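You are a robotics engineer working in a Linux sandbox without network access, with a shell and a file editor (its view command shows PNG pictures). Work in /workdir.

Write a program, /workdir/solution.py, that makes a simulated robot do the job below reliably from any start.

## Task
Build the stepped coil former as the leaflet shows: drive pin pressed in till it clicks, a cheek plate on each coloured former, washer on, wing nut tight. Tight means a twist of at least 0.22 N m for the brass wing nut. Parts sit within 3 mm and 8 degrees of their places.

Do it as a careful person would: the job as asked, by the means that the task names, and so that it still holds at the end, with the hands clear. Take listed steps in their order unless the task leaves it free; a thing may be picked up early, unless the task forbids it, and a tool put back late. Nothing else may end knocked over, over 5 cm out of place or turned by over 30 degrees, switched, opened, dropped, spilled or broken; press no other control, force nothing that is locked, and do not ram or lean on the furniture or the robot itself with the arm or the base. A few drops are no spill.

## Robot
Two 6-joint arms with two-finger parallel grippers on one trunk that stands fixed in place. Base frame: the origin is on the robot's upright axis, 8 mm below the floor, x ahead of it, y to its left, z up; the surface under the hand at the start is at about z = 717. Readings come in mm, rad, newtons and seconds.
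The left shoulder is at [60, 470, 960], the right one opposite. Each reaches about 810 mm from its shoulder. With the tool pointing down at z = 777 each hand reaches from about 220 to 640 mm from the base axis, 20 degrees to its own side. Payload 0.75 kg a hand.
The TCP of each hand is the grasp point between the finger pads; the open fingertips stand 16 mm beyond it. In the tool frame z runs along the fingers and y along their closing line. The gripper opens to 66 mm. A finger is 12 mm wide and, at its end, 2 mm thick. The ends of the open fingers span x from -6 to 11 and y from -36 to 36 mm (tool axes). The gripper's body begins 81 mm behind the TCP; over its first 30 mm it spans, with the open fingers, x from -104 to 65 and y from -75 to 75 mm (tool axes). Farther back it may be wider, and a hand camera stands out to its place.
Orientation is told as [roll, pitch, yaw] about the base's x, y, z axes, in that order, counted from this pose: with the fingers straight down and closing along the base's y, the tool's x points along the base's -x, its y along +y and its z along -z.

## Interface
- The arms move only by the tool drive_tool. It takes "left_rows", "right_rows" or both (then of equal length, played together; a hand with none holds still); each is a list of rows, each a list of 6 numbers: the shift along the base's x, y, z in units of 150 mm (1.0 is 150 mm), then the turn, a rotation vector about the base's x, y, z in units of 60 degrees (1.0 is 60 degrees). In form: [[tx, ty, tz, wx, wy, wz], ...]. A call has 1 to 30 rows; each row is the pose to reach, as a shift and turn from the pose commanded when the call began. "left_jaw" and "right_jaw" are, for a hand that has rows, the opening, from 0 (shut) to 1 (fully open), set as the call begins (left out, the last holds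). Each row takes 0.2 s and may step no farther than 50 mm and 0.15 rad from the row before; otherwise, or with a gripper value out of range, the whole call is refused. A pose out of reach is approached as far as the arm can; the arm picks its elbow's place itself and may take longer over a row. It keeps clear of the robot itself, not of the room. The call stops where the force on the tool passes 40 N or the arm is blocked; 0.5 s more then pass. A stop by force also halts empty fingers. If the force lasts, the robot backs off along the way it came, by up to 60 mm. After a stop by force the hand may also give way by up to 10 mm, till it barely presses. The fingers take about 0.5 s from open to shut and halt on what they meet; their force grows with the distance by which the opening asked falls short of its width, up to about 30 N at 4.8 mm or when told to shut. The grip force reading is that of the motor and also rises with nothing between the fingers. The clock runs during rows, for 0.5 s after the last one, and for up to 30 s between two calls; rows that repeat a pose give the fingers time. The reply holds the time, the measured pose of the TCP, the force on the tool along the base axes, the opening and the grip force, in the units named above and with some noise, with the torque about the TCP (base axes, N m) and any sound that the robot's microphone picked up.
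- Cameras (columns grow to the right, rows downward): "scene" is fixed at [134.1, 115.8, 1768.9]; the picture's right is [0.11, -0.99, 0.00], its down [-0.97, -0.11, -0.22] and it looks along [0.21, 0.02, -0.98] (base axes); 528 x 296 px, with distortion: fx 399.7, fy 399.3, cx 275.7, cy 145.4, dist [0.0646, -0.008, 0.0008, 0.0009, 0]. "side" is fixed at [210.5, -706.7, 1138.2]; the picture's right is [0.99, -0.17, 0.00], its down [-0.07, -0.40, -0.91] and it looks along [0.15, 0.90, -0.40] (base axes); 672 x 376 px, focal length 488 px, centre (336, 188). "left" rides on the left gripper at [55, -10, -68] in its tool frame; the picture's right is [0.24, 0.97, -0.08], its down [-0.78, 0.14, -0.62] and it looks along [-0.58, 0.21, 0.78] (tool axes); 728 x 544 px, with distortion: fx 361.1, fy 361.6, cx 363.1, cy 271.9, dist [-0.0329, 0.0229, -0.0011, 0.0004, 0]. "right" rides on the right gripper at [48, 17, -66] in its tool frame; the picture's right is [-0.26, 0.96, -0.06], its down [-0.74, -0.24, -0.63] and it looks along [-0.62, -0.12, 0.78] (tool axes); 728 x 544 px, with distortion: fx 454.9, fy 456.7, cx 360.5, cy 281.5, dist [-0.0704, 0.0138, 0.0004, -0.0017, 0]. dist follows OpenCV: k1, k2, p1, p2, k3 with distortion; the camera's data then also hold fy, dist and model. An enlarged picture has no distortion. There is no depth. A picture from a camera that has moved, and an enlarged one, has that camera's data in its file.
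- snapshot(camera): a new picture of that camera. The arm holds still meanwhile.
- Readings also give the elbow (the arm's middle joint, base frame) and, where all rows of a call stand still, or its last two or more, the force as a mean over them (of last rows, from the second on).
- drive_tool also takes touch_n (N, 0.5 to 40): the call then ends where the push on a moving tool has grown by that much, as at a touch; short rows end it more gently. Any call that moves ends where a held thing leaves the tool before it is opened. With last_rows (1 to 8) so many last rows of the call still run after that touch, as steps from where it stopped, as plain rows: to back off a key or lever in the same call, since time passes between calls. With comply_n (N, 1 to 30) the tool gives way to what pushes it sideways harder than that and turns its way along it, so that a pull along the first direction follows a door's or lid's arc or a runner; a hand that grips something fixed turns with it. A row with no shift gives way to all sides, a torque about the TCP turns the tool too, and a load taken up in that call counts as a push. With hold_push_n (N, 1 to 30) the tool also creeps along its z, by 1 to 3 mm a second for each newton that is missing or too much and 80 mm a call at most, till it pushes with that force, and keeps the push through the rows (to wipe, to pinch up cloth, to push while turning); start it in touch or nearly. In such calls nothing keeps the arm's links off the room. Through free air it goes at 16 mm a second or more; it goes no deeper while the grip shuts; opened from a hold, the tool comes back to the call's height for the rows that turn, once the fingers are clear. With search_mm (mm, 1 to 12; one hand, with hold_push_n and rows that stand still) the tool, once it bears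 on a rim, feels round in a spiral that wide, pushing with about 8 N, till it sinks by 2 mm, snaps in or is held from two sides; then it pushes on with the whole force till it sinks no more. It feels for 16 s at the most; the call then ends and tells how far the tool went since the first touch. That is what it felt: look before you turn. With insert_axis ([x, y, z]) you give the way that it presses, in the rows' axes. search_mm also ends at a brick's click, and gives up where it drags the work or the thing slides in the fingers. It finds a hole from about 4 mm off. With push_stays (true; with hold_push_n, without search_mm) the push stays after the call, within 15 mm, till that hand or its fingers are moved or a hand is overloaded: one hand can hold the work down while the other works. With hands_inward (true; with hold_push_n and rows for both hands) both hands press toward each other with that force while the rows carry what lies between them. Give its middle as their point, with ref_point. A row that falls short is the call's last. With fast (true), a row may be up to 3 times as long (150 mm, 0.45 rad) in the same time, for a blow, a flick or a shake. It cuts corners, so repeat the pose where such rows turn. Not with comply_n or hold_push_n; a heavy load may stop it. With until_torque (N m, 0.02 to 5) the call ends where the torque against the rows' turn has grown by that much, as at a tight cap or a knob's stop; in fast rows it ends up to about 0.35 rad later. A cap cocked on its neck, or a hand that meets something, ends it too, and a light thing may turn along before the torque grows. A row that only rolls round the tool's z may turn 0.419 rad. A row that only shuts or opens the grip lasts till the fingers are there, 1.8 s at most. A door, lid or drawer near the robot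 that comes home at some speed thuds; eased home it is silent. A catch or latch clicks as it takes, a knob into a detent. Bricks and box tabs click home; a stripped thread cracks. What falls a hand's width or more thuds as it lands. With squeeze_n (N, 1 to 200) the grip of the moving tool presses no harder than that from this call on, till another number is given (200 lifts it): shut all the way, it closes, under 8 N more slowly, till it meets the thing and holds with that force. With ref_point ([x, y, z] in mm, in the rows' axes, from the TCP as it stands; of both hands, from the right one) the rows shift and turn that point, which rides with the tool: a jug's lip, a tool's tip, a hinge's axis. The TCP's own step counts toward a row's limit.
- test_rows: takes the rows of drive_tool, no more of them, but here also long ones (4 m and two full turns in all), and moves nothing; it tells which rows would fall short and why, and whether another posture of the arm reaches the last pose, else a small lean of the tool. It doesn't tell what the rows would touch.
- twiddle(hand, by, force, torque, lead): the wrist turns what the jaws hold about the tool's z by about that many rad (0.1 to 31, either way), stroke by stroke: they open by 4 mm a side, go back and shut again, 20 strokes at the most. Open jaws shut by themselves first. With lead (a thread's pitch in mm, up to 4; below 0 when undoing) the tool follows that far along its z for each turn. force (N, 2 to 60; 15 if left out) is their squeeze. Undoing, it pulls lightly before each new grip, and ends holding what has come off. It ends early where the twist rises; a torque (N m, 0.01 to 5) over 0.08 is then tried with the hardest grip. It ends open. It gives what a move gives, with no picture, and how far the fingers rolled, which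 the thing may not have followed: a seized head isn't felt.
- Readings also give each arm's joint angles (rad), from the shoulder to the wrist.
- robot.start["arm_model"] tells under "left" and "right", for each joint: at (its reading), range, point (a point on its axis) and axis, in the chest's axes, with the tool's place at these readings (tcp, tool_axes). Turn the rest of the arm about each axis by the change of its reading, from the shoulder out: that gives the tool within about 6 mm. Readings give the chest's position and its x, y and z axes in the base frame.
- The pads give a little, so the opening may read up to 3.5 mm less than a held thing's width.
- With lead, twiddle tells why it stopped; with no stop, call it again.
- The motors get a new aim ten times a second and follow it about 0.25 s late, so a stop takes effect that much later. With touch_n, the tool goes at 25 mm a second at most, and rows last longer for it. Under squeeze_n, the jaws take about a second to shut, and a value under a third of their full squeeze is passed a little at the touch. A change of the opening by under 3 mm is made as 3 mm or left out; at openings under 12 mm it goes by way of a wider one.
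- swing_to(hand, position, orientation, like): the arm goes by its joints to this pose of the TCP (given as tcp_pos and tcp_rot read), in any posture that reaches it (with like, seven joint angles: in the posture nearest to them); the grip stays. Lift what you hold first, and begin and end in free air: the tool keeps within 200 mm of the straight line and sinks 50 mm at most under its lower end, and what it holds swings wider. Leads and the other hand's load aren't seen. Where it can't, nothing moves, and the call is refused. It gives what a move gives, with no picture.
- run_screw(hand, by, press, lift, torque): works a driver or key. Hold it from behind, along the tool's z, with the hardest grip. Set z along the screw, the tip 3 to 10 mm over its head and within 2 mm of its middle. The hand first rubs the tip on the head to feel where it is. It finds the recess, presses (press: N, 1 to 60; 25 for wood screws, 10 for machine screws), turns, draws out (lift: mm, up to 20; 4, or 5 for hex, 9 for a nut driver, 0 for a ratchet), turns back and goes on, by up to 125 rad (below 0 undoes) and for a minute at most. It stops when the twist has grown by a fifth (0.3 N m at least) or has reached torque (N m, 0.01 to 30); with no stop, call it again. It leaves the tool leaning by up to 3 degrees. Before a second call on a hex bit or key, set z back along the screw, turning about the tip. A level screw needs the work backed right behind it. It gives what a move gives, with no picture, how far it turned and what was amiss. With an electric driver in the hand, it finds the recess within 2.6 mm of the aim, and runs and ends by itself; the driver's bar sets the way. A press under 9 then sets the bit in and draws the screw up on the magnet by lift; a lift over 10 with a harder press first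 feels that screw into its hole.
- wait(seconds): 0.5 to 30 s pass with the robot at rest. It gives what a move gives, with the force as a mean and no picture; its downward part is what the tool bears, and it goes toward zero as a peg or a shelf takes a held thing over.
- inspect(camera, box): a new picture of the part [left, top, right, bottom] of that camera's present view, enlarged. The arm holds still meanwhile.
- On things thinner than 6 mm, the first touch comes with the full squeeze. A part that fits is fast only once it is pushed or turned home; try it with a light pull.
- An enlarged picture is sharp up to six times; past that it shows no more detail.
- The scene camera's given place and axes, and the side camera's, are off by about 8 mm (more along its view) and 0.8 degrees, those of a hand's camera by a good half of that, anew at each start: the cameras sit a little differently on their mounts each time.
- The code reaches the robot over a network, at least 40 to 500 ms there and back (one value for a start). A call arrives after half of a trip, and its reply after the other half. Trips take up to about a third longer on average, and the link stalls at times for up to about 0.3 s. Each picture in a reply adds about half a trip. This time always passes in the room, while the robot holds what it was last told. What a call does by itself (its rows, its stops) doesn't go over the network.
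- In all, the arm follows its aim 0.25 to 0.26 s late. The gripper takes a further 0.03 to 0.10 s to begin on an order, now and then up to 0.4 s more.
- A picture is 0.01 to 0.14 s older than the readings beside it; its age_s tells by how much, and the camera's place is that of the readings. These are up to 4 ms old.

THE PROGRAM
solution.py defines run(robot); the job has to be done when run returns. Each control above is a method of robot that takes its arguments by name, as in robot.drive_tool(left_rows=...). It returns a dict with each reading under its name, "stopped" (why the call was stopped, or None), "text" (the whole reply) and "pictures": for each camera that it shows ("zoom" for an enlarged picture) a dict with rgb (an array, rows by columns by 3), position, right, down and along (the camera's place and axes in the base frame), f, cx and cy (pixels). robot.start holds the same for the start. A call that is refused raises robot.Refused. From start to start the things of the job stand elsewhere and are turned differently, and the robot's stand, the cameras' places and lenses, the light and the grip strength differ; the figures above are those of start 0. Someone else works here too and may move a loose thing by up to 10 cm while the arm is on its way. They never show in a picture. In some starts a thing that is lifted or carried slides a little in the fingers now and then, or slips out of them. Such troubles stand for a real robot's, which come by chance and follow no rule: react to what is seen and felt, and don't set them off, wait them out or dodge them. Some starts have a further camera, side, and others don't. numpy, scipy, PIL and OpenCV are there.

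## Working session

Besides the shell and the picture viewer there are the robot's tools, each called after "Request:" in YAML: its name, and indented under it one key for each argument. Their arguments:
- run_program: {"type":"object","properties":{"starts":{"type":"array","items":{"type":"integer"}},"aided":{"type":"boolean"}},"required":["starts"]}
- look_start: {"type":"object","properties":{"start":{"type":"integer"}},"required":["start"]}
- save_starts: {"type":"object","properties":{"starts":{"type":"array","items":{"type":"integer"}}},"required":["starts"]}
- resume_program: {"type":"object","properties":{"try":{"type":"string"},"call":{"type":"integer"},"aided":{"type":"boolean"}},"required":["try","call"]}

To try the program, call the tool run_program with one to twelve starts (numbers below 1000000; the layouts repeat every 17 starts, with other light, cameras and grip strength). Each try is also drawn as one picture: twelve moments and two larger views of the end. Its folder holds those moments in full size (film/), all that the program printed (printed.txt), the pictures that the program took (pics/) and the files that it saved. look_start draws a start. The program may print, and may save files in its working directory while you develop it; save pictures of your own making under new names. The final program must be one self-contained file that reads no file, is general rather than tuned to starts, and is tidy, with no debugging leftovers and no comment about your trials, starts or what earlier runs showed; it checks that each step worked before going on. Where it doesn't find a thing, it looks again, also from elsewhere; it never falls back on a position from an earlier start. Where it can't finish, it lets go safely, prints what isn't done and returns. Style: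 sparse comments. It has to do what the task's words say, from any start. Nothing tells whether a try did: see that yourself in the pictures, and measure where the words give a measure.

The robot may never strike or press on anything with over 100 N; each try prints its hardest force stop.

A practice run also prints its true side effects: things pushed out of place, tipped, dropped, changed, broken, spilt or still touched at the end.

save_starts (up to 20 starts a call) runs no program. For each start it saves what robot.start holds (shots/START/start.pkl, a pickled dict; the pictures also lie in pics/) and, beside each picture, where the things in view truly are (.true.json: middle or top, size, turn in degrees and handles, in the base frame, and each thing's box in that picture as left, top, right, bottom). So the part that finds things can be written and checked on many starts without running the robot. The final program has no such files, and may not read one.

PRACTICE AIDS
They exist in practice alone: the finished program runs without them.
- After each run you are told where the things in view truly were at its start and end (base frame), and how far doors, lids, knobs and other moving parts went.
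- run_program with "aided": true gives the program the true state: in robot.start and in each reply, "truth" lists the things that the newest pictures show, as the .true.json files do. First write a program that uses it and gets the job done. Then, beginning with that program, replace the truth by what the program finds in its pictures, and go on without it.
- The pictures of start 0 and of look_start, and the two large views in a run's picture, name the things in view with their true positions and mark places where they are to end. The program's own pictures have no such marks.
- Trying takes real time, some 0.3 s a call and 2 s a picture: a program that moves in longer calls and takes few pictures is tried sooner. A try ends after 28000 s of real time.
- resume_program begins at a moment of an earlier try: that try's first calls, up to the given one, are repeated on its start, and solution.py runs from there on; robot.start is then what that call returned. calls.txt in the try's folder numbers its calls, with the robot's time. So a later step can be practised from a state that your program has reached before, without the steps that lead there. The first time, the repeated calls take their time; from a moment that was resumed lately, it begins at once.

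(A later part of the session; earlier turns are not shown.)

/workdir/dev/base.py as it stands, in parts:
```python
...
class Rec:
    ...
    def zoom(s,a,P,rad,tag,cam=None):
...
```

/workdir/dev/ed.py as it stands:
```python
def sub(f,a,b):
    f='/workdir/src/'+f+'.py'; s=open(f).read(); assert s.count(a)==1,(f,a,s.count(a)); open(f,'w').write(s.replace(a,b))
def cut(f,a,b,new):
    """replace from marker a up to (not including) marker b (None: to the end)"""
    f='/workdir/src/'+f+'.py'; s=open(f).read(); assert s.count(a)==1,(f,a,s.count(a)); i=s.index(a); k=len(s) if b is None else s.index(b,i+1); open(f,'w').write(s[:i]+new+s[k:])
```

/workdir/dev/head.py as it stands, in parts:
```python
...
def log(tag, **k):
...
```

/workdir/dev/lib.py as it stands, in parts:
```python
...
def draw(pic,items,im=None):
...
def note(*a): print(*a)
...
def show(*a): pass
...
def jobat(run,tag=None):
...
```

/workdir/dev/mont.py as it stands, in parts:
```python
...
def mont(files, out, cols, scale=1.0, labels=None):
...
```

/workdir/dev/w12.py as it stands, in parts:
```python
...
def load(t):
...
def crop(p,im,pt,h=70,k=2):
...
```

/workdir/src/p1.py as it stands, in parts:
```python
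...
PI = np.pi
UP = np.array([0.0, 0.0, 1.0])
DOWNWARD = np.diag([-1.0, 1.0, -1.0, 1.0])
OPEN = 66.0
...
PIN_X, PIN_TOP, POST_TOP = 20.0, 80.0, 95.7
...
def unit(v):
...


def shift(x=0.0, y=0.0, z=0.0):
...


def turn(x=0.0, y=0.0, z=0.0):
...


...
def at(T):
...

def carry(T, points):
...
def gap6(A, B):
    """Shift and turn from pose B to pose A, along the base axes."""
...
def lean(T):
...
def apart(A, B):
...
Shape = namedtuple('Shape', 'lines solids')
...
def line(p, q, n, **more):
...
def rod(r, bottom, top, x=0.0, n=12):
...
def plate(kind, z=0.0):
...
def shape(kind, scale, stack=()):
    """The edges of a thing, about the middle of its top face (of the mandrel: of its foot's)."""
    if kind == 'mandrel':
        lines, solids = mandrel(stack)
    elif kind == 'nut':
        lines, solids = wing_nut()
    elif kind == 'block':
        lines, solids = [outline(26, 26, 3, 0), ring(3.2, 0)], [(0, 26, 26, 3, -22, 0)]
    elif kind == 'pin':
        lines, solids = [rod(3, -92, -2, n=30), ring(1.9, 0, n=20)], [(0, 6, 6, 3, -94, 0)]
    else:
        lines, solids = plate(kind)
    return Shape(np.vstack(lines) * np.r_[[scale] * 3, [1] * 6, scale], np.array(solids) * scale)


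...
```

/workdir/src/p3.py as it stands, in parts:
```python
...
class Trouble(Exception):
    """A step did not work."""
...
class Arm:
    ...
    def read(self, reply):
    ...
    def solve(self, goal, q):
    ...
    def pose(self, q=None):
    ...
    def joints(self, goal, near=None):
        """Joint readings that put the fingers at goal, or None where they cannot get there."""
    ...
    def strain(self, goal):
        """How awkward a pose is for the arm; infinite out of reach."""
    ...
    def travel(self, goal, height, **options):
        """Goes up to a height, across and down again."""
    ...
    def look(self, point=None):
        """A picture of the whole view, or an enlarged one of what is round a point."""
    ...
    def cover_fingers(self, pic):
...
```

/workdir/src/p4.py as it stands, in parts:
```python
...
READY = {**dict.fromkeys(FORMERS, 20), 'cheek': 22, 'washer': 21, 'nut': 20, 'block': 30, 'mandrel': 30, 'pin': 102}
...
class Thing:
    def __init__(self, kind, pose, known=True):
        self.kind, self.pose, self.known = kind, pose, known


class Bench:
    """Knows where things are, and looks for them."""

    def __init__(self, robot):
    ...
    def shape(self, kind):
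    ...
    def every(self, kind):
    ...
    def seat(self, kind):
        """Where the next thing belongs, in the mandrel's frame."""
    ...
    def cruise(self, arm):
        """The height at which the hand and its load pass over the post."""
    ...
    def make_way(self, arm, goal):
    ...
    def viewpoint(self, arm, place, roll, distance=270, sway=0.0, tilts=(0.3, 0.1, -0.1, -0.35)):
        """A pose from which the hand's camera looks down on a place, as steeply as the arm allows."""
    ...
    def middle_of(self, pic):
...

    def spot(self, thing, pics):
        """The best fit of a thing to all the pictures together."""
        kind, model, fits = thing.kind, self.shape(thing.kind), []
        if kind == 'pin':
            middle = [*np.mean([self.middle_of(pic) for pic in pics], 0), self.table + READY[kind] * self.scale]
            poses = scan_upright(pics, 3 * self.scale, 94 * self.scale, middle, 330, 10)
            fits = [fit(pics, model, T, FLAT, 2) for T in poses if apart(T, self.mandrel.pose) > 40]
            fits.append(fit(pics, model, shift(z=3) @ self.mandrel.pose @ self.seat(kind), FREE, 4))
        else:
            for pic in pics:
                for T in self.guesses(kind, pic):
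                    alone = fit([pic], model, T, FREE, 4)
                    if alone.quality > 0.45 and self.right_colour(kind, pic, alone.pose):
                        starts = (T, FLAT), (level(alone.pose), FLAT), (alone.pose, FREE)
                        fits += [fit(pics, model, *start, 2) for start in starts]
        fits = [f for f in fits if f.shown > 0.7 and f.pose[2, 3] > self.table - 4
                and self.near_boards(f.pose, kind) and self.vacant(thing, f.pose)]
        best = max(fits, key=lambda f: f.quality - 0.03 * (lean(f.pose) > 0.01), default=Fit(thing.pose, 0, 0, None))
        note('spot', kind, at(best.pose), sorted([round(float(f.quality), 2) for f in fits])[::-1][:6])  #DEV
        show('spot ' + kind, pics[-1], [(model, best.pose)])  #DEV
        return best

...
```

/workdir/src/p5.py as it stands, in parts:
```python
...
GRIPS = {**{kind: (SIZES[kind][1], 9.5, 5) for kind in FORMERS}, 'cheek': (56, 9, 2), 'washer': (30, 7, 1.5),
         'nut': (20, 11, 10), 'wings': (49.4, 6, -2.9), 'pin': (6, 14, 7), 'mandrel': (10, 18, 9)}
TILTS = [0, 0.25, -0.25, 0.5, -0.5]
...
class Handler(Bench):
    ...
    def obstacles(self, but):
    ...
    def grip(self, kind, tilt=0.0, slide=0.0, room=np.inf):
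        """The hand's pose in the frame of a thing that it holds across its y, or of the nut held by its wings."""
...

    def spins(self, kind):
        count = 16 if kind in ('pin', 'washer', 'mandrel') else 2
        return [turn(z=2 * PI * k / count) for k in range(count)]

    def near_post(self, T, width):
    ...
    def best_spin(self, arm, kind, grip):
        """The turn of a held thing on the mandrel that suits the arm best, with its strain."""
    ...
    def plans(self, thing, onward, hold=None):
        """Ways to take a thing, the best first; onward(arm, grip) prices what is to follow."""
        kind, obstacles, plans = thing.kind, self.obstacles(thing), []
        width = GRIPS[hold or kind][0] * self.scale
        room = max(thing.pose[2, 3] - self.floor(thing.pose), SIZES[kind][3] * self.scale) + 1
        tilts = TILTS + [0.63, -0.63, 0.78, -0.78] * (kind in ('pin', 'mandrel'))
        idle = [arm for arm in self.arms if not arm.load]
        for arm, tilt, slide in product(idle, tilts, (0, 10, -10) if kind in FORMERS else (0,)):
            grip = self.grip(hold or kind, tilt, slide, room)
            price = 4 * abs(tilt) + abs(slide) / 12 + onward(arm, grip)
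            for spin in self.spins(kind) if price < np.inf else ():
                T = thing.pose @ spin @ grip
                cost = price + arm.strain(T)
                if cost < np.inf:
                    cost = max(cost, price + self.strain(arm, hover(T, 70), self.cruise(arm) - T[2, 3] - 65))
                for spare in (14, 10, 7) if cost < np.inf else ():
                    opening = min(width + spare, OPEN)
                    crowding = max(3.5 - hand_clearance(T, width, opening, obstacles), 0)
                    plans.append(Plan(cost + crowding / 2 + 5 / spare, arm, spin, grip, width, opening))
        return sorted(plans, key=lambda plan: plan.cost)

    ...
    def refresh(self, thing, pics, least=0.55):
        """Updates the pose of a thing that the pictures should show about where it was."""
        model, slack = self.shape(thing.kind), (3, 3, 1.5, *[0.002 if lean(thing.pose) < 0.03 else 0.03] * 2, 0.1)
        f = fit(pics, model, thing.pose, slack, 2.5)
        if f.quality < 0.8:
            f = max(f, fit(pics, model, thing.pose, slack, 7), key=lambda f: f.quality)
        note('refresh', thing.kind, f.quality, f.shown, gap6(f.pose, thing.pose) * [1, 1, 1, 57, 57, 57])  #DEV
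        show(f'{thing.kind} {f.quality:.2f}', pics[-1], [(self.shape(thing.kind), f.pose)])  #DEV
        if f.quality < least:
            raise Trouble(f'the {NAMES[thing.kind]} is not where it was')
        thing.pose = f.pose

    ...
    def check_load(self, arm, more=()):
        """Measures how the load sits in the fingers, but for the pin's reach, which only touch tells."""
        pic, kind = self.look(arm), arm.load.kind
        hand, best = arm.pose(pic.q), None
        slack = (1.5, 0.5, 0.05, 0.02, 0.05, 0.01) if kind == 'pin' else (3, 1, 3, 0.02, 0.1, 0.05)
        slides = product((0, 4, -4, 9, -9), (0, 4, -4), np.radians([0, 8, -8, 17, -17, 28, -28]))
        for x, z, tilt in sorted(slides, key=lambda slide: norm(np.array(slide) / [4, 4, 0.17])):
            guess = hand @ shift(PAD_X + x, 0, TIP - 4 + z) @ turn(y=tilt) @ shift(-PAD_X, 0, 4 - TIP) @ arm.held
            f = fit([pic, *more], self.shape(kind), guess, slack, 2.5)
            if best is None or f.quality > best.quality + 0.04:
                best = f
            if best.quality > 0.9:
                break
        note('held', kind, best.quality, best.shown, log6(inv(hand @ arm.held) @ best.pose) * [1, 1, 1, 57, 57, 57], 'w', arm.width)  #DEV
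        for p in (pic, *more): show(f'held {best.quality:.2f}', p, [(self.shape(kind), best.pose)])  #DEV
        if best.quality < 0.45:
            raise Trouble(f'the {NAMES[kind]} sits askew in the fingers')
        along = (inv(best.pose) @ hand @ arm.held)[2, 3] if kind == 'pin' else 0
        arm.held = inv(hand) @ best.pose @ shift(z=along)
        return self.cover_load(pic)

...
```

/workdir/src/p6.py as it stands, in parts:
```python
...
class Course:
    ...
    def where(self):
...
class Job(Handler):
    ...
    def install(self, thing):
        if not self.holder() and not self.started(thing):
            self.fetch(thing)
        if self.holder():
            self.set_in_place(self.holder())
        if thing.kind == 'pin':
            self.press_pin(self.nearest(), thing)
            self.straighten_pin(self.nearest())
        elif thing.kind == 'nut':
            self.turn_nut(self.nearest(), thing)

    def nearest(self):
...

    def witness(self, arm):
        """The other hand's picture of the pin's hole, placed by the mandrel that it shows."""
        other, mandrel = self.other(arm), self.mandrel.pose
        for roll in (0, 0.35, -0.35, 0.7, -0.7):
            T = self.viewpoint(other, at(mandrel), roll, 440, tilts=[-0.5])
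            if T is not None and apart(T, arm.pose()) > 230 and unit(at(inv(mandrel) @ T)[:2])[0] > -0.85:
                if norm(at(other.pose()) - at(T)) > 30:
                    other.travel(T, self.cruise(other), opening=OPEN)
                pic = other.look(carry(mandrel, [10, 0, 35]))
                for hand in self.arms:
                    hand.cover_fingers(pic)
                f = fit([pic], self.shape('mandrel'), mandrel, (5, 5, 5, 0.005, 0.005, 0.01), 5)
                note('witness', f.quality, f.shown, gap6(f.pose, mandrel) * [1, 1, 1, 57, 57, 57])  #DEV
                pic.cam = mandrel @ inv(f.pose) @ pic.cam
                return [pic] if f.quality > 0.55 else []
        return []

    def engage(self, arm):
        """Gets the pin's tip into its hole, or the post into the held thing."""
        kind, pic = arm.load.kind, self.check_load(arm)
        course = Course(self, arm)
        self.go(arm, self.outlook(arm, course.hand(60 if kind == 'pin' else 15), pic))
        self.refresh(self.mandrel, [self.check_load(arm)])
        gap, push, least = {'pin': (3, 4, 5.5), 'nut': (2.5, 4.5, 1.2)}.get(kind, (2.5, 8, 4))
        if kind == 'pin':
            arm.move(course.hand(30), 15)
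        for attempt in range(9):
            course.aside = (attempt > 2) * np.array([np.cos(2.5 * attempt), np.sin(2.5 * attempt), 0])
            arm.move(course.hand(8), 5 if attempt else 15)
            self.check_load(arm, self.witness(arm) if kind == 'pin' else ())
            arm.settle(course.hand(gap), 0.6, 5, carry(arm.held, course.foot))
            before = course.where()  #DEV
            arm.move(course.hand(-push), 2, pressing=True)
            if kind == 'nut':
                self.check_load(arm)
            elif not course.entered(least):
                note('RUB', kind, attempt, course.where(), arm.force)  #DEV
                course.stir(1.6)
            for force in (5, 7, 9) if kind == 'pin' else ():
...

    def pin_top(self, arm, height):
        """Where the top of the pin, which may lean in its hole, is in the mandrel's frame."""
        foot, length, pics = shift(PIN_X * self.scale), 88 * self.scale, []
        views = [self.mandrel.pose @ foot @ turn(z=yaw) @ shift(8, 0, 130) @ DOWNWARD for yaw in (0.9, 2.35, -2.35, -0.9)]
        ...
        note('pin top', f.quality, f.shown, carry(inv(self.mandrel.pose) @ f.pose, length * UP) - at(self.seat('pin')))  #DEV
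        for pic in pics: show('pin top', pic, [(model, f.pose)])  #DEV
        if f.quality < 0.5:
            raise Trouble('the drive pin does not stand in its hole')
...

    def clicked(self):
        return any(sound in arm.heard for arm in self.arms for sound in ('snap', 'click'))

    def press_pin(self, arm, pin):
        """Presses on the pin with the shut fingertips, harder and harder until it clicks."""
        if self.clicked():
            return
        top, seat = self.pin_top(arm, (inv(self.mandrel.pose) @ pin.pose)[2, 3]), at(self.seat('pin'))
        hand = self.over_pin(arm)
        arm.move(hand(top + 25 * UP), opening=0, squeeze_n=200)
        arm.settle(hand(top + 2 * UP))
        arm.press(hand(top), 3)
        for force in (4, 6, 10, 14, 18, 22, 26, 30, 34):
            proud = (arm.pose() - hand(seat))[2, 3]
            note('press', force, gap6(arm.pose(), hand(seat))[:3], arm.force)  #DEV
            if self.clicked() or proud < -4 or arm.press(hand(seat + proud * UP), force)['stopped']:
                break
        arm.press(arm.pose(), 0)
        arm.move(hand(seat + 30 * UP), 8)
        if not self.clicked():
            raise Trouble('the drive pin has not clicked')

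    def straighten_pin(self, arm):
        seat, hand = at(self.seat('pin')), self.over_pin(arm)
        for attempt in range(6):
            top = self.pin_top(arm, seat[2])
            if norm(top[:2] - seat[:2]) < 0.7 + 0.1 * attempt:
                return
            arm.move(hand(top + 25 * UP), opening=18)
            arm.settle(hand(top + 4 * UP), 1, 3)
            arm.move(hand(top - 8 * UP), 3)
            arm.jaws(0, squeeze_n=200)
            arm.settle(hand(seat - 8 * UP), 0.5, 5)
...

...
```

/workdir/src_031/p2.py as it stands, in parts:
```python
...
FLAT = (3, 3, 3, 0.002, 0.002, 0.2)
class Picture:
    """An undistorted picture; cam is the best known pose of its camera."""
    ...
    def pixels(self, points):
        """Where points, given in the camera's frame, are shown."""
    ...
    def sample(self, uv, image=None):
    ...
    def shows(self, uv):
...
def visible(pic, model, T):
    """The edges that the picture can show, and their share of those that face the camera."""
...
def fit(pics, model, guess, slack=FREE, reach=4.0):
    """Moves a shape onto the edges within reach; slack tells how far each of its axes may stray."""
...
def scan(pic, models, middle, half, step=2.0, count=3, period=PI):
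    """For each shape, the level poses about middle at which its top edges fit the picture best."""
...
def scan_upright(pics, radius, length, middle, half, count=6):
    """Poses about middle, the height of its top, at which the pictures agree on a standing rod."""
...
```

View /workdir/v/m1.png

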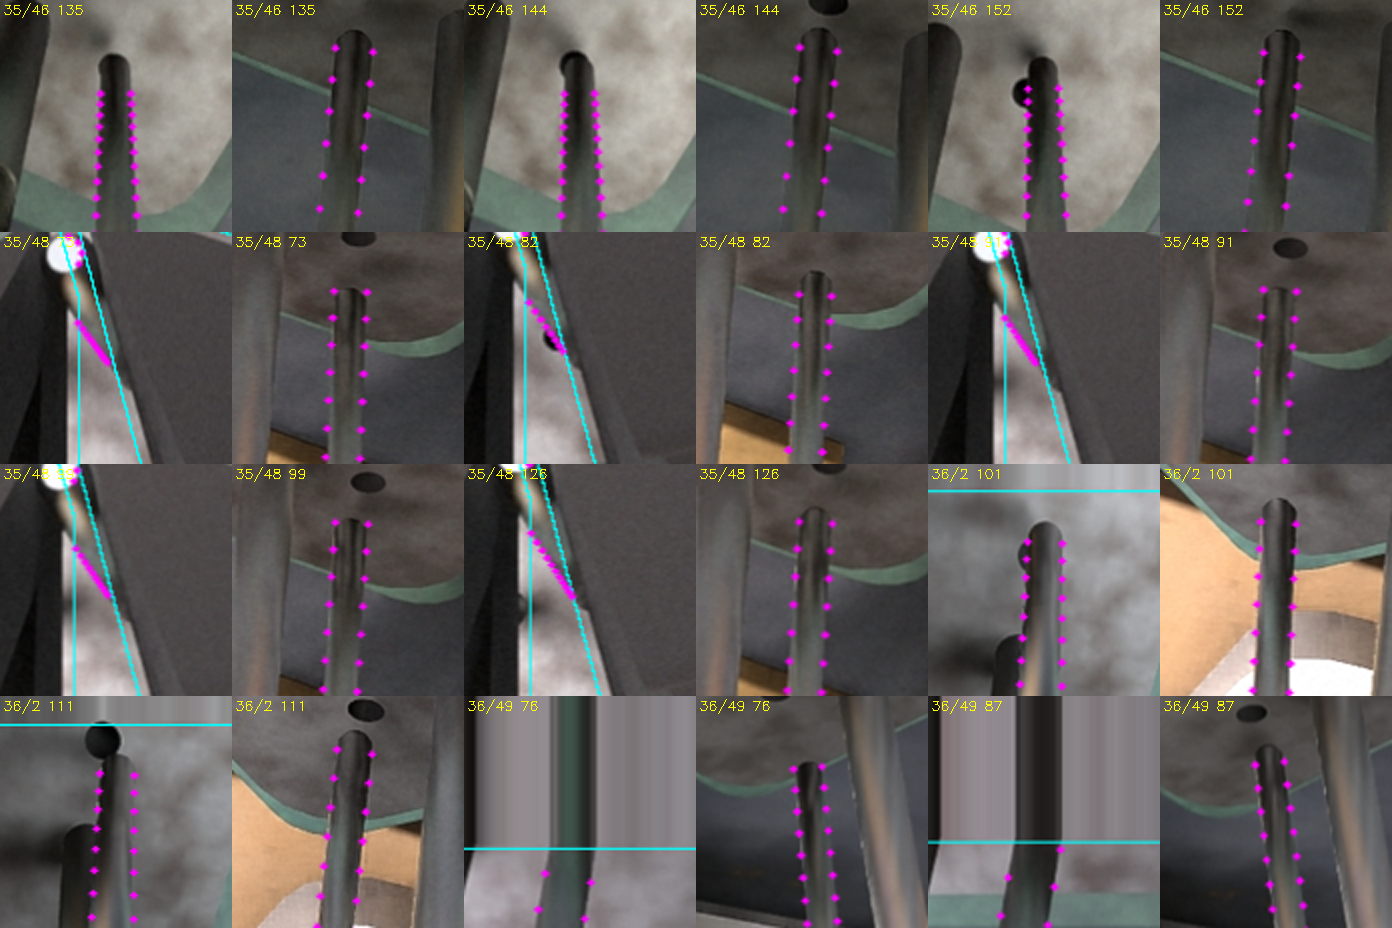

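```bash
cd /workdir && rm -rf src_036 && cp -r src src_036 && grep -h "slipped" runs/0[23]*/notes.txt | sed 's/^[0-9]* //' | sort | uniq -c; cd dev && python3 - <<'E'
from ed import *
# pin search
cut('p4',"""        if kind == 'pin':
            middle = [*np.mean""","""        else:
            for pic in pics:""","""        if kind == 'pin':
            fits = self.standing_pins(pics) + self.lying_pins(pics)
""")
sub('p4',"""    def spot(self, thing, pics):""",'''    def clicked(self):
        return any(sound in arm.heard for arm in self.arms for sound in ('snap', 'click'))

    def pin_in_hole(self, pics):
        """The best fit of the pin as it stands, and may lean, in the mandrel."""
        length = (PIN_TOP + 8) * self.scale
        model = Shape(self.shape('pin').lines + np.r_[length * UP, np.zeros(7)], [])
        pivot = self.mandrel.pose @ self.seat('pin') @ shift(z=4 * (not self.clicked()) - length)
        best = max((fit(pics, model, pivot @ turn(*tilt), (0.3, 0.3, 1, 0.05, 0.05, 0.001), 2)
                    for tilt in product(np.arange(-3, 4) * 0.025, repeat=2)), key=lambda f: f.quality)
        return best._replace(pose=best.pose @ shift(z=length))

    def standing_pins(self, pics):
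        """Fits of an upright pin; away from its block they are trusted less."""
        block = self.every('block')[0]
        middle = [*np.mean([self.middle_of(pic) for pic in pics], 0), self.table + READY['pin'] * self.scale]
        poses = scan_upright(pics, 3 * self.scale, 94 * self.scale, middle, 330, 10)
        fits = [fit(pics, self.shape('pin'), T, FLAT, 2) for T in poses if apart(T, self.mandrel.pose) > 40]
        return [f._replace(quality=f.quality - 0.15 * (block.known and apart(f.pose, block.pose) > 6))
                for f in fits + [self.pin_in_hole(pics)]]

    def lying_pins(self, pics):
        half, fits = 47 * self.scale, []
        sides = Shape(np.vstack([line((-half, y, 0), (half, y, 0), 32) for y in (-3, 3)]), [])
        for pic in pics:
            for T, height in product(scan(pic, [sides], [*self.middle_of(pic), self.table], 200, 1.25, 6)[0], (3, 11, 25)):
                lift = (at(pic.cam) - at(T)) * height / (pic.cam - T)[2, 3]
                f = fit(pics, self.shape('lying'), shift(*lift) @ T @ shift(-half) @ turn(y=-PI / 2), (9, 9, 9, 0.2, 0.2, 1e-3), 6)
                fits.append(f)
        return fits

    def spot(self, thing, pics):''')
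cut('p6',"    def pin_top(self","    def press_pin(",'''    def pin_top(self, arm):
        """Where the top of the pin is in the mandrel's frame, as seen from two sides or more."""
        over, pics = self.mandrel.pose @ shift(PIN_X * self.scale, 0, 130), []
        views = sorted((over @ turn(z=yaw) @ shift(8) @ DOWNWARD for yaw in (0.9, 2.35, -2.35, -0.9)), key=arm.strain)
        self.make_way(arm, over)
        for pair in (views[:2], [T for T in views[2:] if arm.strain(T) < np.inf]):
            for T in pair:
                arm.travel(T, T[2, 3], opening=OPEN)
                pics.append(self.look(arm))
            self.refresh(self.mandrel, pics)
            f = self.pin_in_hole(pics)
            note('pin top', f.quality, f.shown, at(inv(self.mandrel.pose) @ f.pose) - at(self.seat('pin')))  #DEV
            if f.quality > 0.78:
                break
        for pic in pics: show('pin top', pic, [(self.shape('pin'), f.pose)])  #DEV
        if f.quality < 0.6:
            raise Trouble('the drive pin does not stand in its hole')
        return at(inv(self.mandrel.pose) @ f.pose)

''')
sub('p6',"def press_pin(self, arm, pin):","def press_pin(self, arm):")
sub('p6',"self.press_pin(self.nearest(), thing)","self.press_pin(self.nearest())")
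sub('p6',"self.pin_top(arm, (inv(self.mandrel.pose) @ pin.pose)[2, 3])","self.pin_top(arm)")
sub('p6',"self.pin_top(arm, seat[2])","self.pin_top(arm)")
cut('p6',"    def witness(","    def engage(",'''    def witness(self, arm):
        """The other hand's picture of the pin's hole, across this hand's view and placed by the mandrel in it."""
        def bearing(T):
            return unit(at(inv(mandrel @ self.seat('pin')) @ T) * [1, 1, 0])

        other, mandrel = self.other(arm), self.mandrel.pose
        views = [self.viewpoint(other, at(mandrel), roll, 440, tilts=[-0.5]) for roll in np.linspace(-0.8, 0.8, 9)]
        views = [T for T in views if T is not None and apart(T, arm.pose()) > 230 and bearing(T)[0] > -0.85]
        if not views:
            return []
        view = min(views, key=lambda T: abs(bearing(T) @ bearing(arm.pose() @ arm.mount)))
        if norm(at(other.pose()) - at(view)) > 30:
            other.travel(view, self.cruise(other), opening=OPEN)
        pic = other.look(carry(mandrel, [10, 0, 35]))
        for hand in self.arms:
            hand.cover_fingers(pic)
        f = fit([pic], self.shape('mandrel'), mandrel, (5, 5, 5, 0.005, 0.005, 0.01), 5)
        note('witness', f.quality, f.shown, gap6(f.pose, mandrel) * [1, 1, 1, 57, 57, 57], bearing(view) @ bearing(arm.pose() @ arm.mount))  #DEV
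        pic.cam = mandrel @ inv(f.pose) @ pic.cam
        return [pic] if f.quality > 0.55 else []

''')
cut('p5',"        slack = (1.5, 0.5, 0.05","        for x, z, tilt in sorted","""        if kind == 'pin':
            slack, enough = (1.5, 0.5, 0.05, 0.02, 0.05, 0.01), 0.9 if more else 0.8
            slides = product((0, 2.5, -2.5, 5, -5), [0], np.radians(range(-28, 29, 2)))
        else:
            slack, enough = (3, 1, 3, 0.02, 0.1, 0.05), 0.9
            slides = product((0, 4, -4, 9, -9), (0, 4, -4), np.radians([0, 8, -8, 17, -17, 28, -28]))
""")
sub('p5',"            if best.quality > 0.9:\n","            if best.quality > enough:\n")
sub('p1',"""    else:
        lines, solids = plate(kind)""","""    elif kind == 'lying':
        lines, solids = [rod(3, -92, -2, n=24)] + [line((0, -2, z), (0, 2, z), 6) for z in (0, -94)], []
    else:
        lines, solids = plate(kind)""")
E
cat > w14.py <<'E'
from lib import *
def allpics(j,run,a,b):
    out=[]
    for f in sorted(glob.glob(f'/workdir/runs/{run}/pics/*zoom.json'),key=lambda f:int(os.path.basename(f).split('_')[0])):
        n=int(os.path.basename(f).split('_')[0])
        if a<=n<=b:
            d=json.load(open(f)); d['rgb']=cv2.imread(f[:-4]+'png')[...,::-1]; p=Picture(d)
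            arm=min(j.arms,key=lambda a:abs(a.lens.f-p.f)); T=p.cam@inv(arm.given_mount)
            q=arm.joints(T); q=arm.solve(T,q if q is not None else arm.q)[0]; p.arm,p.q,p.n=arm,q,n; p.cam=arm.pose(q)@arm.mount; arm.width=66; arm.cover_fingers(p); out.append(p)
    return out
if __name__=='__main__':
  for run in ['036_start2','036_start47','036_start48','036_start35','036_start49','035_start43','035_start44','035_start45','035_start46','035_start38']:
    j=jobat(run); print(run,at(j.mandrel.pose).round(),end=' ')
    for arm in j.arms:
        print(arm.side,[round(float(j.best_spin(arm,'pin',j.grip('pin',t,0,12))[0]),1) for t in (.95,1.07,-.95,-1.07)],end=' ')
    print(j.every('block')[0].known, round(apart(j.every('block')[0].pose,j.every('pin')[0].pose),1))
E
python3 w14.py; ls ../runs/036_start2/pics | sort -n | grep png | tr '\n' ' ' | sed 's/_zoom.png//g'
```

```text
      1 TROUBLE the cheek plate slipped out of the fingers
      4 TROUBLE the wing nut slipped out of the fingers
      1 TROUBLE the yellow former slipped out of the fingers
036_start2 [430. 135. 736.] left [1.0, 1.1, 0.6, 0.6] right [1.9, 1.8, 0.8, 0.8] True 15.5
036_start47 [375. 161. 743.] left [0.4, 0.4, 0.6, 0.6] right [2.2, 1.8, 1.4, 0.9] True 25.1
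036_start48 [335. 132. 731.] left [1.4, 1.5, 0.5, 0.6] right [0.7, 0.8, 1.8, 1.8] True 15.0
036_start35 [372.  16. 741.] left [1.5, 1.6, 0.6, 0.6] right [0.6, 0.7, 1.7, 1.7] True 24.6
036_start49 [464. 151. 742.] left [1.5, 0.6, 0.6, 0.6] right [1.6, 1.8, 2.7, 2.7] True 0.2
035_start43 [433. 142. 732.] left [1.5, 1.2, 0.6, 0.6] right [13.9, 14.2, 14.9, 15.2] True 25.2
035_start44 [343. 195. 730.] left [0.4, 0.4, 0.6, 0.6] right [3.9, 2.6, 4.7, 4.2] True 25.0
035_start45 [451. 108. 746.] left [0.7, 0.8, 0.6, 0.7] right [1.6, 1.7, 0.6, 0.7] True 20.8
035_start46 [390. -29. 738.] left [0.6, 0.7, 0.6, 0.7] right [1.5, 1.6, 0.6, 0.7] True 22.2
035_start38 [373. 173. 735.] left [1.3, 1.3, 0.4, 0.4] right [1.6, 1.7, 0.6, 0.7] True 23.7
000_left.png 000_right.png 000_scene.png 000_side.png 004 007 009 012 016 018 021 024 026 030 034 037 039 042 046 049 051 054 056 059 067 069 094 096 098 104 106 114 120 125 126 136 137 146 147 158 159 170 171 191 193 209 211 213 215 218 220 224 226 235 239 244 245 259 261 276 278 280 282 284 286 290 292 302 304 307 309 311 313 319 321 323 325 327 329 334 336 338 341 343 345 347 349 352 354 356 358 360 364 366 368 372 374 376 378 380 382 385 387 390 392 394 396 398 402 404 406 410 412 414 417 419 421 423 425 427 430 434 436 438 441 443 445 449 451 453 455 457 459 461 463 465 467 470 
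```

```bash
cd /workdir/dev && grep -h -E "spot (block|pin)" ../runs/03[56]*/notes.txt | awk '$1<50' | cut -c1-100; cat > w15.py <<'E'
from w14 import *
from w12 import crop
ims=[]
for run in ['036_start2','036_start47','036_start48','036_start35']:
    j=jobat(run); b=j.every('block')[0]; p=j.every('pin')[0]
    P=[x for x in allpics(j,run,0,62) if x.arm.side=='right' and visible(x,j.shape('block'),inv(x.cam)@b.pose)[1]>.9][:3]
    ims+=[crop(x,draw(x,[(j.shape('block'),b.pose),(j.shape('pin'),p.pose)]),at(b.pose),110,1) for x in P]
mont(ims,'/workdir/v/m1.png',6,1,['']*len(ims))
E
python3 w15.py
```

```text
45 spot block [ 306.49 -186.53  735.7 ] [0.92, 0.92, 0.92, 0.92, 0.92, 0.92]
45 spot pin [ 308.04 -202.01  802.99] [0.8, 0.38, 0.25]
49 spot block [ 378.68 -173.86  735.94] [0.92, 0.92, 0.92, 0.92, 0.92, 0.92]
49 spot pin [ 376.34 -197.49  807.25] [0.71, 0.4, 0.35, 0.33, 0.32, 0.31]
45 spot block [ 311.96 -151.64  732.71] [0.92, 0.92, 0.92, 0.92, 0.92, 0.91]
45 spot pin [ 292.03 -136.18  803.07] [0.78, 0.53, 0.49]
45 spot block [ 321.1  -120.79  729.82] [0.89, 0.89, 0.89, 0.89, 0.89, 0.89]
45 spot pin [ 322.71 -145.74  799.59] [0.75, 0.27]
46 spot block [ 298.21 -182.14  746.38] [0.94, 0.94, 0.94, 0.94, 0.94, 0.94]
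46 spot pin [ 281.04 -193.95  816.27] [0.85, 0.71, 0.37, 0.3]
46 spot block [ 274.17 -350.17  738.66] [0.94, 0.94, 0.92, 0.92, 0.92, 0.92]
46 spot pin [ 252.21 -347.28  807.14] [0.69, 0.33, 0.33]
46 spot block [ 346.94 -147.37  743.97] [0.89, 0.89, 0.89, 0.89, 0.89, 0.89]
46 spot pin [ 343.13 -172.25  813.13] [0.72, 0.33]
45 spot block [ 292.33 -176.12  731.37] [0.93, 0.93, 0.93, 0.93, 0.93, 0.93]
45 spot pin [ 291.12 -191.07  798.1 ] [0.78, 0.38, 0.32]
45 spot block [ 306.08 -185.91  736.15] [0.93, 0.93, 0.93, 0.93, 0.93, 0.93]
45 spot pin [ 307.64 -201.36  803.21] [0.79, 0.37]
45 spot block [ 264.92 -329.86  742.05] [0.95, 0.95, 0.95, 0.62, 0.59, 0.55]
45 spot pin [ 242.25 -320.24  807.62] [0.76, 0.61, 0.57, 0.41, 0.35]
46 spot block [ 346.72 -147.46  743.74] [0.91, 0.91, 0.91, 0.91, 0.9, 0.9]
46 spot pin [ 342.97 -172.26  813.53] [0.7, 0.35]
45 spot block [ 292.42 -176.13  731.12] [0.94, 0.94, 0.93, 0.93, 0.93, 0.93]
45 spot pin [ 291.19 -191.04  797.9 ] [0.76, 0.36]
48 spot block [ 321.31 -152.97  742.07] [0.85, 0.84, 0.84, 0.84, 0.84, 0.84]
48 spot pin [ 321.43 -152.86  813.7 ] [0.77, 0.66, 0.65, 0.55, 0.42, 0.32]
44 spot block [ 264.99 -330.2   741.76] [0.93, 0.93, 0.93, 0.93, 0.93, 0.93]
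44 spot pin [ 239.88 -323.75  807.83] [0.74, 0.66, 0.59, 0.51, 0.49, 0.33]
```

View /workdir/v/m1.png

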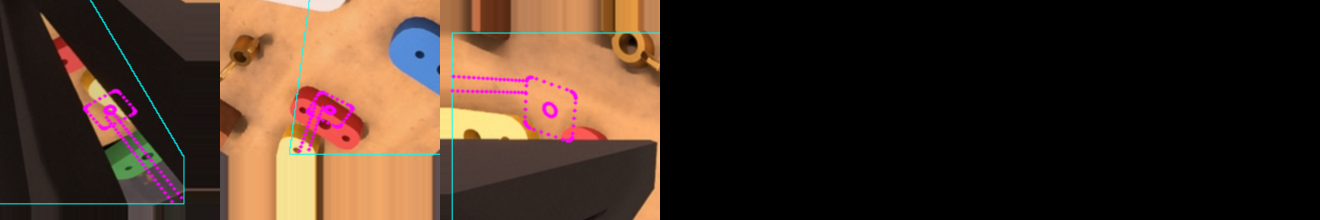

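```bash
cd /workdir/dev && cat ../runs/036_start2/pics/290_zoom.json | tr -d '\n ' | cut -c1-500; echo; cat ../runs/036_start2/pics/054_zoom.json | tr -d '\n ' | cut -c1-500; echo; python3 - <<'E'
from ed import *
cut('p4',"    def standing_pins(","    def lying_pins(",'''    def standing_pins(self, pics):
        middle = [*np.mean([self.middle_of(pic) for pic in pics], 0), self.table + READY['pin'] * self.scale]
        poses = scan_upright(pics, 3 * self.scale, 94 * self.scale, middle, 330, 10)
        return [fit(pics, self.shape('pin'), T, FLAT, 2) for T in poses if apart(T, self.mandrel.pose) > 40]

''')
sub('p4',"fits = self.standing_pins(pics) + self.lying_pins(pics)","fits = self.standing_pins(pics) + self.lying_pins(pics) + [self.pin_in_hole(pics)]")
s=open('w14.py').read()
s=s.replace("arm=min(j.arms,key=lambda a:abs(a.lens.f-p.f))","arm=j.arms[abs(p.f-json.load(open(sorted(glob.glob(f'/workdir/runs/{run}/pics/0*zoom.json'))[0]))['f'])>.01]")
open('w14.py','w').write(s)
E
cat > w15.py <<'E'
from w14 import *
run='036_start2'; j=jobat(run); L=pickle.load(open(f'/workdir/runs/{run}/log.pkl','rb'))
j.mandrel.pose=[e for e in L if e['tag']=='show' and e['name']=='spot mandrel'][-1]['poses'][0]
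P=allpics(j,run,276,470); ims=[];names=[]
for k in range(0,len(P)-2,6):
    pics=P[k:k+3]; t=time.time(); fs=sorted([f for f in j.lying_pins(pics) if f.shown>.7],key=lambda f:-f.quality)
    mid=lambda f:carry(f.pose,-47*j.scale*UP)
    good=[f for f in fs if norm(mid(f)-[286,33,732])<25]; bad=[f for f in fs if norm(mid(f)-[286,33,732])>=25]
    print(pics[0].n,[(round(float(f.quality),2),mid(f).round(1).tolist()) for f in good[:3]],'bad',[round(float(f.quality),2) for f in bad[:3]],round(time.time()-t,1))
    ims.append(draw(pics[0],[(j.shape('lying'),f.pose) for f in good[:1]+bad[:1]])); names.append(str(pics[0].n))
mont(ims[:9],'/workdir/v/m1.png',3,.62,names[:9])
E
python3 w15.py
```

```text
{"position":[257.8,81.0,942.8],"right":[0.8458,0.5269,0.0833],"down":[0.3923,-0.7203,0.5722],"along":[0.3614,-0.4513,-0.8159],"f":422.2,"cx":378.3,"cy":276.9,"age_s":0.039}

{"position":[311.1,-338.1,984.2],"right":[-0.8931,-0.3267,-0.3092],"down":[-0.4334,0.8091,0.397],"along":[0.1205,0.4886,-0.8642],"f":427.8,"cx":375.1,"cy":263.7,"age_s":0.024}

276 [] bad [0.53, 0.53, 0.53] 1.1
290 [(0.81, [285.2, 36.9, 731.3]), (0.81, [285.3, 36.8, 730.3]), (0.69, [285.3, 49.7, 735.6])] bad [0.74, 0.66, 0.62] 1.1
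311 [(0.76, [285.3, 32.6, 728.1]), (0.68, [285.5, 44.2, 730.5]), (0.62, [287.3, 35.5, 718.2])] bad [0.63, 0.6, 0.58] 1.1
327 [(0.63, [285.8, 34.2, 730.5]), (0.57, [288.2, 36.8, 713.0]), (0.54, [285.8, 39.7, 731.2])] bad [0.64, 0.63, 0.6] 1.0
343 [] bad [0.53, 0.52, 0.52] 1.0
356 [] bad [0.49, 0.49, 0.48] 1.0
372 [] bad [0.76, 0.75, 0.74] 0.9
385 [(0.77, [285.2, 29.0, 718.0]), (0.76, [285.0, 37.4, 731.2]), (0.72, [285.6, 29.1, 710.1])] bad [0.9, 0.88, 0.85] 0.9
398 [(0.61, [285.8, 46.2, 730.5]), (0.61, [285.3, 33.2, 730.1]), (0.61, [286.1, 33.6, 728.2])] bad [0.71, 0.67, 0.66] 1.0
414 [] bad [0.87, 0.87, 0.87] 0.8
427 [(0.6, [285.1, 36.4, 727.2]), (0.58, [284.8, 35.9, 720.3])] bad [0.69, 0.69, 0.64] 0.9
443 [] bad [0.86, 0.86, 0.85] 0.9
457 [] bad [0.81, 0.81, 0.81] 0.9
```

View /workdir/v/m1.png

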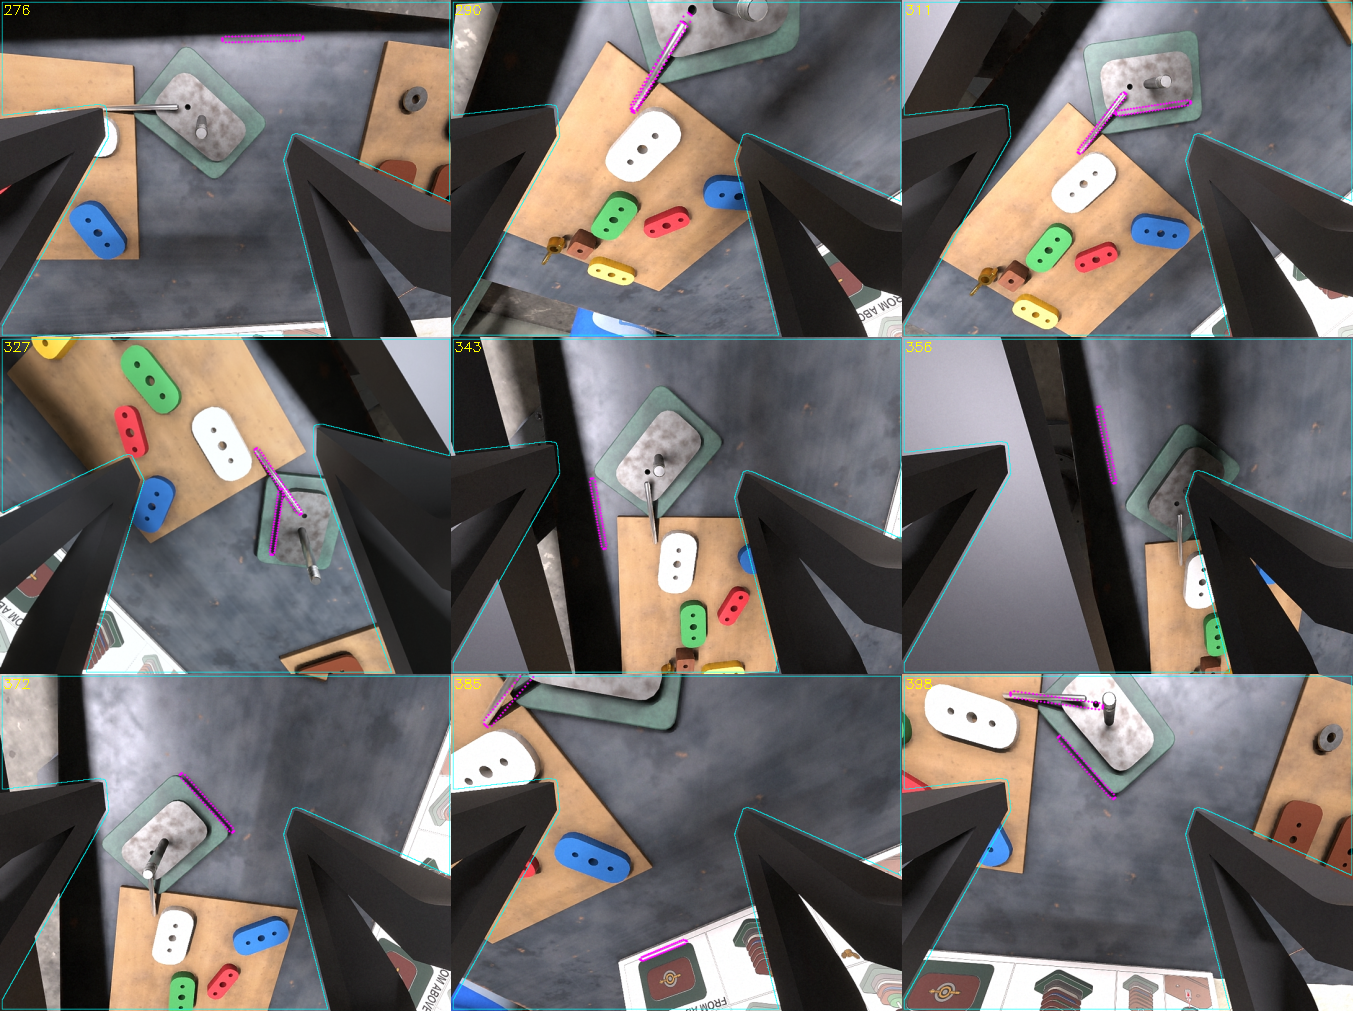

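```bash
cd /workdir/dev && python3 - <<'E'
from ed import *
open('/workdir/src/p2.py','a').write('''

def gleam(pic, start, end, radius):
    """How much a stretch looks like a bare rod: a grey streak between darker rims, and none past its ends."""
    parts = np.linspace(-0.2, 1.2, 57)
    points = carry(inv(pic.cam), start + np.outer(parts, end - start))
    across = radius * unit(np.cross(points[-1] - points[0], points))
    uv = pic.pixels(points + np.linspace(-1, 1, 11)[:, None, None] * across)
    rgb, shown, own = pic.sample(uv, pic.rgb), pic.shows(uv).all(0), np.abs(parts - 0.5) < 0.5
    light = np.where(rgb.min(2) > 0.7 * rgb.max(2), rgb.mean(2), 0)[2:-2].max(0)
    streak = shown & (light > 1.25 * np.maximum(rgb.mean(2)[:3].min(0), rgb.mean(2)[-3:].min(0)) + 8)
    return streak[own].sum() - streak[~own].sum(), shown[own].sum()
''')
sub('p4',"""        self.kind, self.pose, self.known = kind, pose, known
""","""        self.kind, self.pose, self.known = kind, pose, known

    @property
    def form(self):
        return 'lying' if self.kind == 'pin' and lean(self.pose) > 0.8 else self.kind
""")
sub('p5',"'pin': (6, 14, 7),","'pin': (6, 14, 7), 'lying': (6, 14.4, 8),")
sub('p5',"""    def spins(self, kind):
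""","""    def spins(self, kind):
        if kind == 'lying':
            return [np.eye(4), shift(z=-94 * self.scale) @ turn(PI)]
""")
sub('p5',"""        kind, obstacles, plans = thing.kind, self.obstacles(thing), []
        width = GRIPS[hold or kind][0] * self.scale""","""        kind, hold, obstacles, plans = thing.kind, hold or thing.form, self.obstacles(thing), []
        width = GRIPS[hold][0] * self.scale""")
sub('p5',"tilts = TILTS + [0.63","tilts = [1.07] if hold == 'lying' else TILTS + [0.63")
sub('p5',"self.grip(hold or kind, tilt","self.grip(hold, tilt")
sub('p5',"for spin in self.spins(kind) if price","for spin in self.spins(hold) if price")
sub('p5',"model, slack = self.shape(thing.kind), (3, 3, 1.5,","model, slack = self.shape(thing.form), (3, 3, 1.5,")
sub('p5',"pics[-1], [(self.shape(thing.kind), f.pose)])","pics[-1], [(model, f.pose)])")
sub('p6',"""        views = [T for T in views if T is not None and apart(T, arm.pose()) > 230 and bearing(T)[0] > -0.85]
""","""        views = [T for T in views if T is not None and bearing(T)[0] > -0.85
                 and min(apart(T, arm.pose() @ shift(z=z)) for z in (0, -100)) > 230]
""")
cut('p6',"    def clicked(","    def press_pin(","") if 'def clicked' in open('/workdir/src/p6.py').read() else None
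E
cat > w15.py <<'E'
from w14 import *
run='036_start2'; j=jobat(run); L=pickle.load(open(f'/workdir/runs/{run}/log.pkl','rb'))
j.mandrel.pose=[e for e in L if e['tag']=='show' and e['name']=='spot mandrel'][-1]['poses'][0]
P=allpics(j,run,276,470); ims=[];names=[]
for k in range(0,len(P)-2,3):
    pics=P[k:k+3]; fs=sorted([f for f in j.lying_pins(pics) if f.shown>.7],key=lambda f:-f.quality)
    mid=lambda f:carry(f.pose,-47*j.scale*UP)
    def g(f):
        a,b=np.sum([gleam(p,at(f.pose),carry(f.pose,-94*j.scale*UP),3*j.scale) for p in pics],0); return round(float(a/max(b,70)),2)
    good=[f for f in fs if norm(mid(f)-[286,33,732])<25]; bad=[f for f in fs if norm(mid(f)-[286,33,732])>=25]
    print(pics[0].n,[(round(float(f.quality),2),g(f),round(norm(mid(f)-[285.3,33,731]))) for f in sorted(good,key=lambda f:-f.quality-g(f))[:3]],'bad',[(round(float(f.quality),2),g(f)) for f in sorted(bad,key=lambda f:-f.quality-g(f))[:3]])
E
python3 w15.py; python3 - <<'E'
import json,glob
t=[t for t in json.load(open(glob.glob('/workdir/shots/2/pics/*scene.true.json')[0]))['things'] if t['name'].startswith('drive')]; print(t)
E
```

```text
276 [] bad [(0.53, 0.0), (0.53, 0.0), (0.53, 0.0)]
282 [] bad [(0.56, 0.0), (0.56, 0.0), (0.55, 0.0)]
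290 [(0.81, 0.4, 4), (0.81, 0.36, 4), (0.68, 0.47, 22)] bad [(0.74, 0.38), (0.58, 0.38), (0.57, 0.35)]
304 [(0.76, 0.87, 2), (0.77, 0.83, 4), (0.7, 0.76, 11)] bad [(0.6, 0.0), (0.59, 0.0), (0.59, 0.0)]
311 [(0.76, 0.62, 3), (0.68, 0.59, 11), (0.62, 0.53, 13)] bad [(0.6, 0.48), (0.5, 0.26), (0.63, -0.09)]
321 [(0.68, 0.63, 5), (0.54, 0.69, 3), (0.62, 0.61, 4)] bad [(0.5, 0.45), (0.47, 0.37), (0.48, 0.35)]
327 [(0.54, 0.51, 7), (0.63, 0.39, 1), (0.52, 0.42, 16)] bad [(0.57, 0.3), (0.43, 0.32), (0.63, 0.0)]
336 [] bad [(0.73, 0.0), (0.72, 0.0), (0.72, 0.0)]
343 [] bad [(0.53, 0.0), (0.52, 0.0), (0.52, 0.0)]
349 [(0.68, 0.5, 9), (0.63, 0.54, 21), (0.6, 0.52, 18)] bad [(0.62, 0.0), (0.56, 0.0), (0.55, 0.0)]
356 [] bad [(0.49, 0.0), (0.49, 0.0), (0.48, 0.0)]
364 [(0.73, 0.9, 4), (0.69, 0.88, 4), (0.69, 0.84, 2)] bad [(0.57, 0.38), (0.48, 0.38), (0.55, 0.22)]
372 [] bad [(0.76, 0.0), (0.75, 0.0), (0.74, 0.0)]
378 [] bad [(0.85, 0.0), (0.85, 0.0), (0.85, 0.0)]
385 [(0.76, 0.71, 4), (0.77, 0.58, 14), (0.72, 0.52, 21)] bad [(0.9, 0.09), (0.85, 0.14), (0.88, 0.11)]
392 [] bad [(0.62, 0.0), (0.62, 0.0), (0.62, 0.0)]
398 [(0.61, 0.73, 1), (0.54, 0.72, 5), (0.61, 0.52, 3)] bad [(0.48, 0.24), (0.71, 0.0), (0.66, 0.0)]
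406 [(0.78, 0.43, 5), (0.71, 0.47, 19), (0.75, 0.31, 22)] bad [(0.55, 0.49), (0.6, 0.36), (0.57, 0.36)]
414 [] bad [(0.87, 0.24), (0.87, 0.19), (0.83, 0.09)]
421 [] bad [(0.75, 0.0), (0.75, 0.0), (0.63, 0.0)]
427 [(0.6, 0.6, 5), (0.58, 0.48, 11)] bad [(0.56, 0.34), (0.69, 0.0), (0.69, 0.0)]
436 [(0.68, 0.83, 7), (0.66, 0.81, 6), (0.64, 0.79, 5)] bad [(0.49, 0.58), (0.52, 0.53), (0.58, 0.4)]
443 [] bad [(0.78, 0.14), (0.86, 0.0), (0.86, 0.0)]
451 [(0.7, 0.79, 21), (0.76, 0.72, 5), (0.66, 0.81, 20)] bad [(0.65, 0.0), (0.62, 0.0), (0.62, 0.0)]
457 [] bad [(0.81, 0.0), (0.81, 0.0), (0.81, 0.0)]
463 [] bad [(0.86, 0.0), (0.85, 0.0), (0.85, 0.0)]
[{'name': 'drive pin', 'centre': [308.0, -202.0, 759.0], 'size': [6.0, 6.0, 87.0], 'yaw': 127.0, 'tilt': 0, 'foot_top_z': [715.0, 803.0]}]
```

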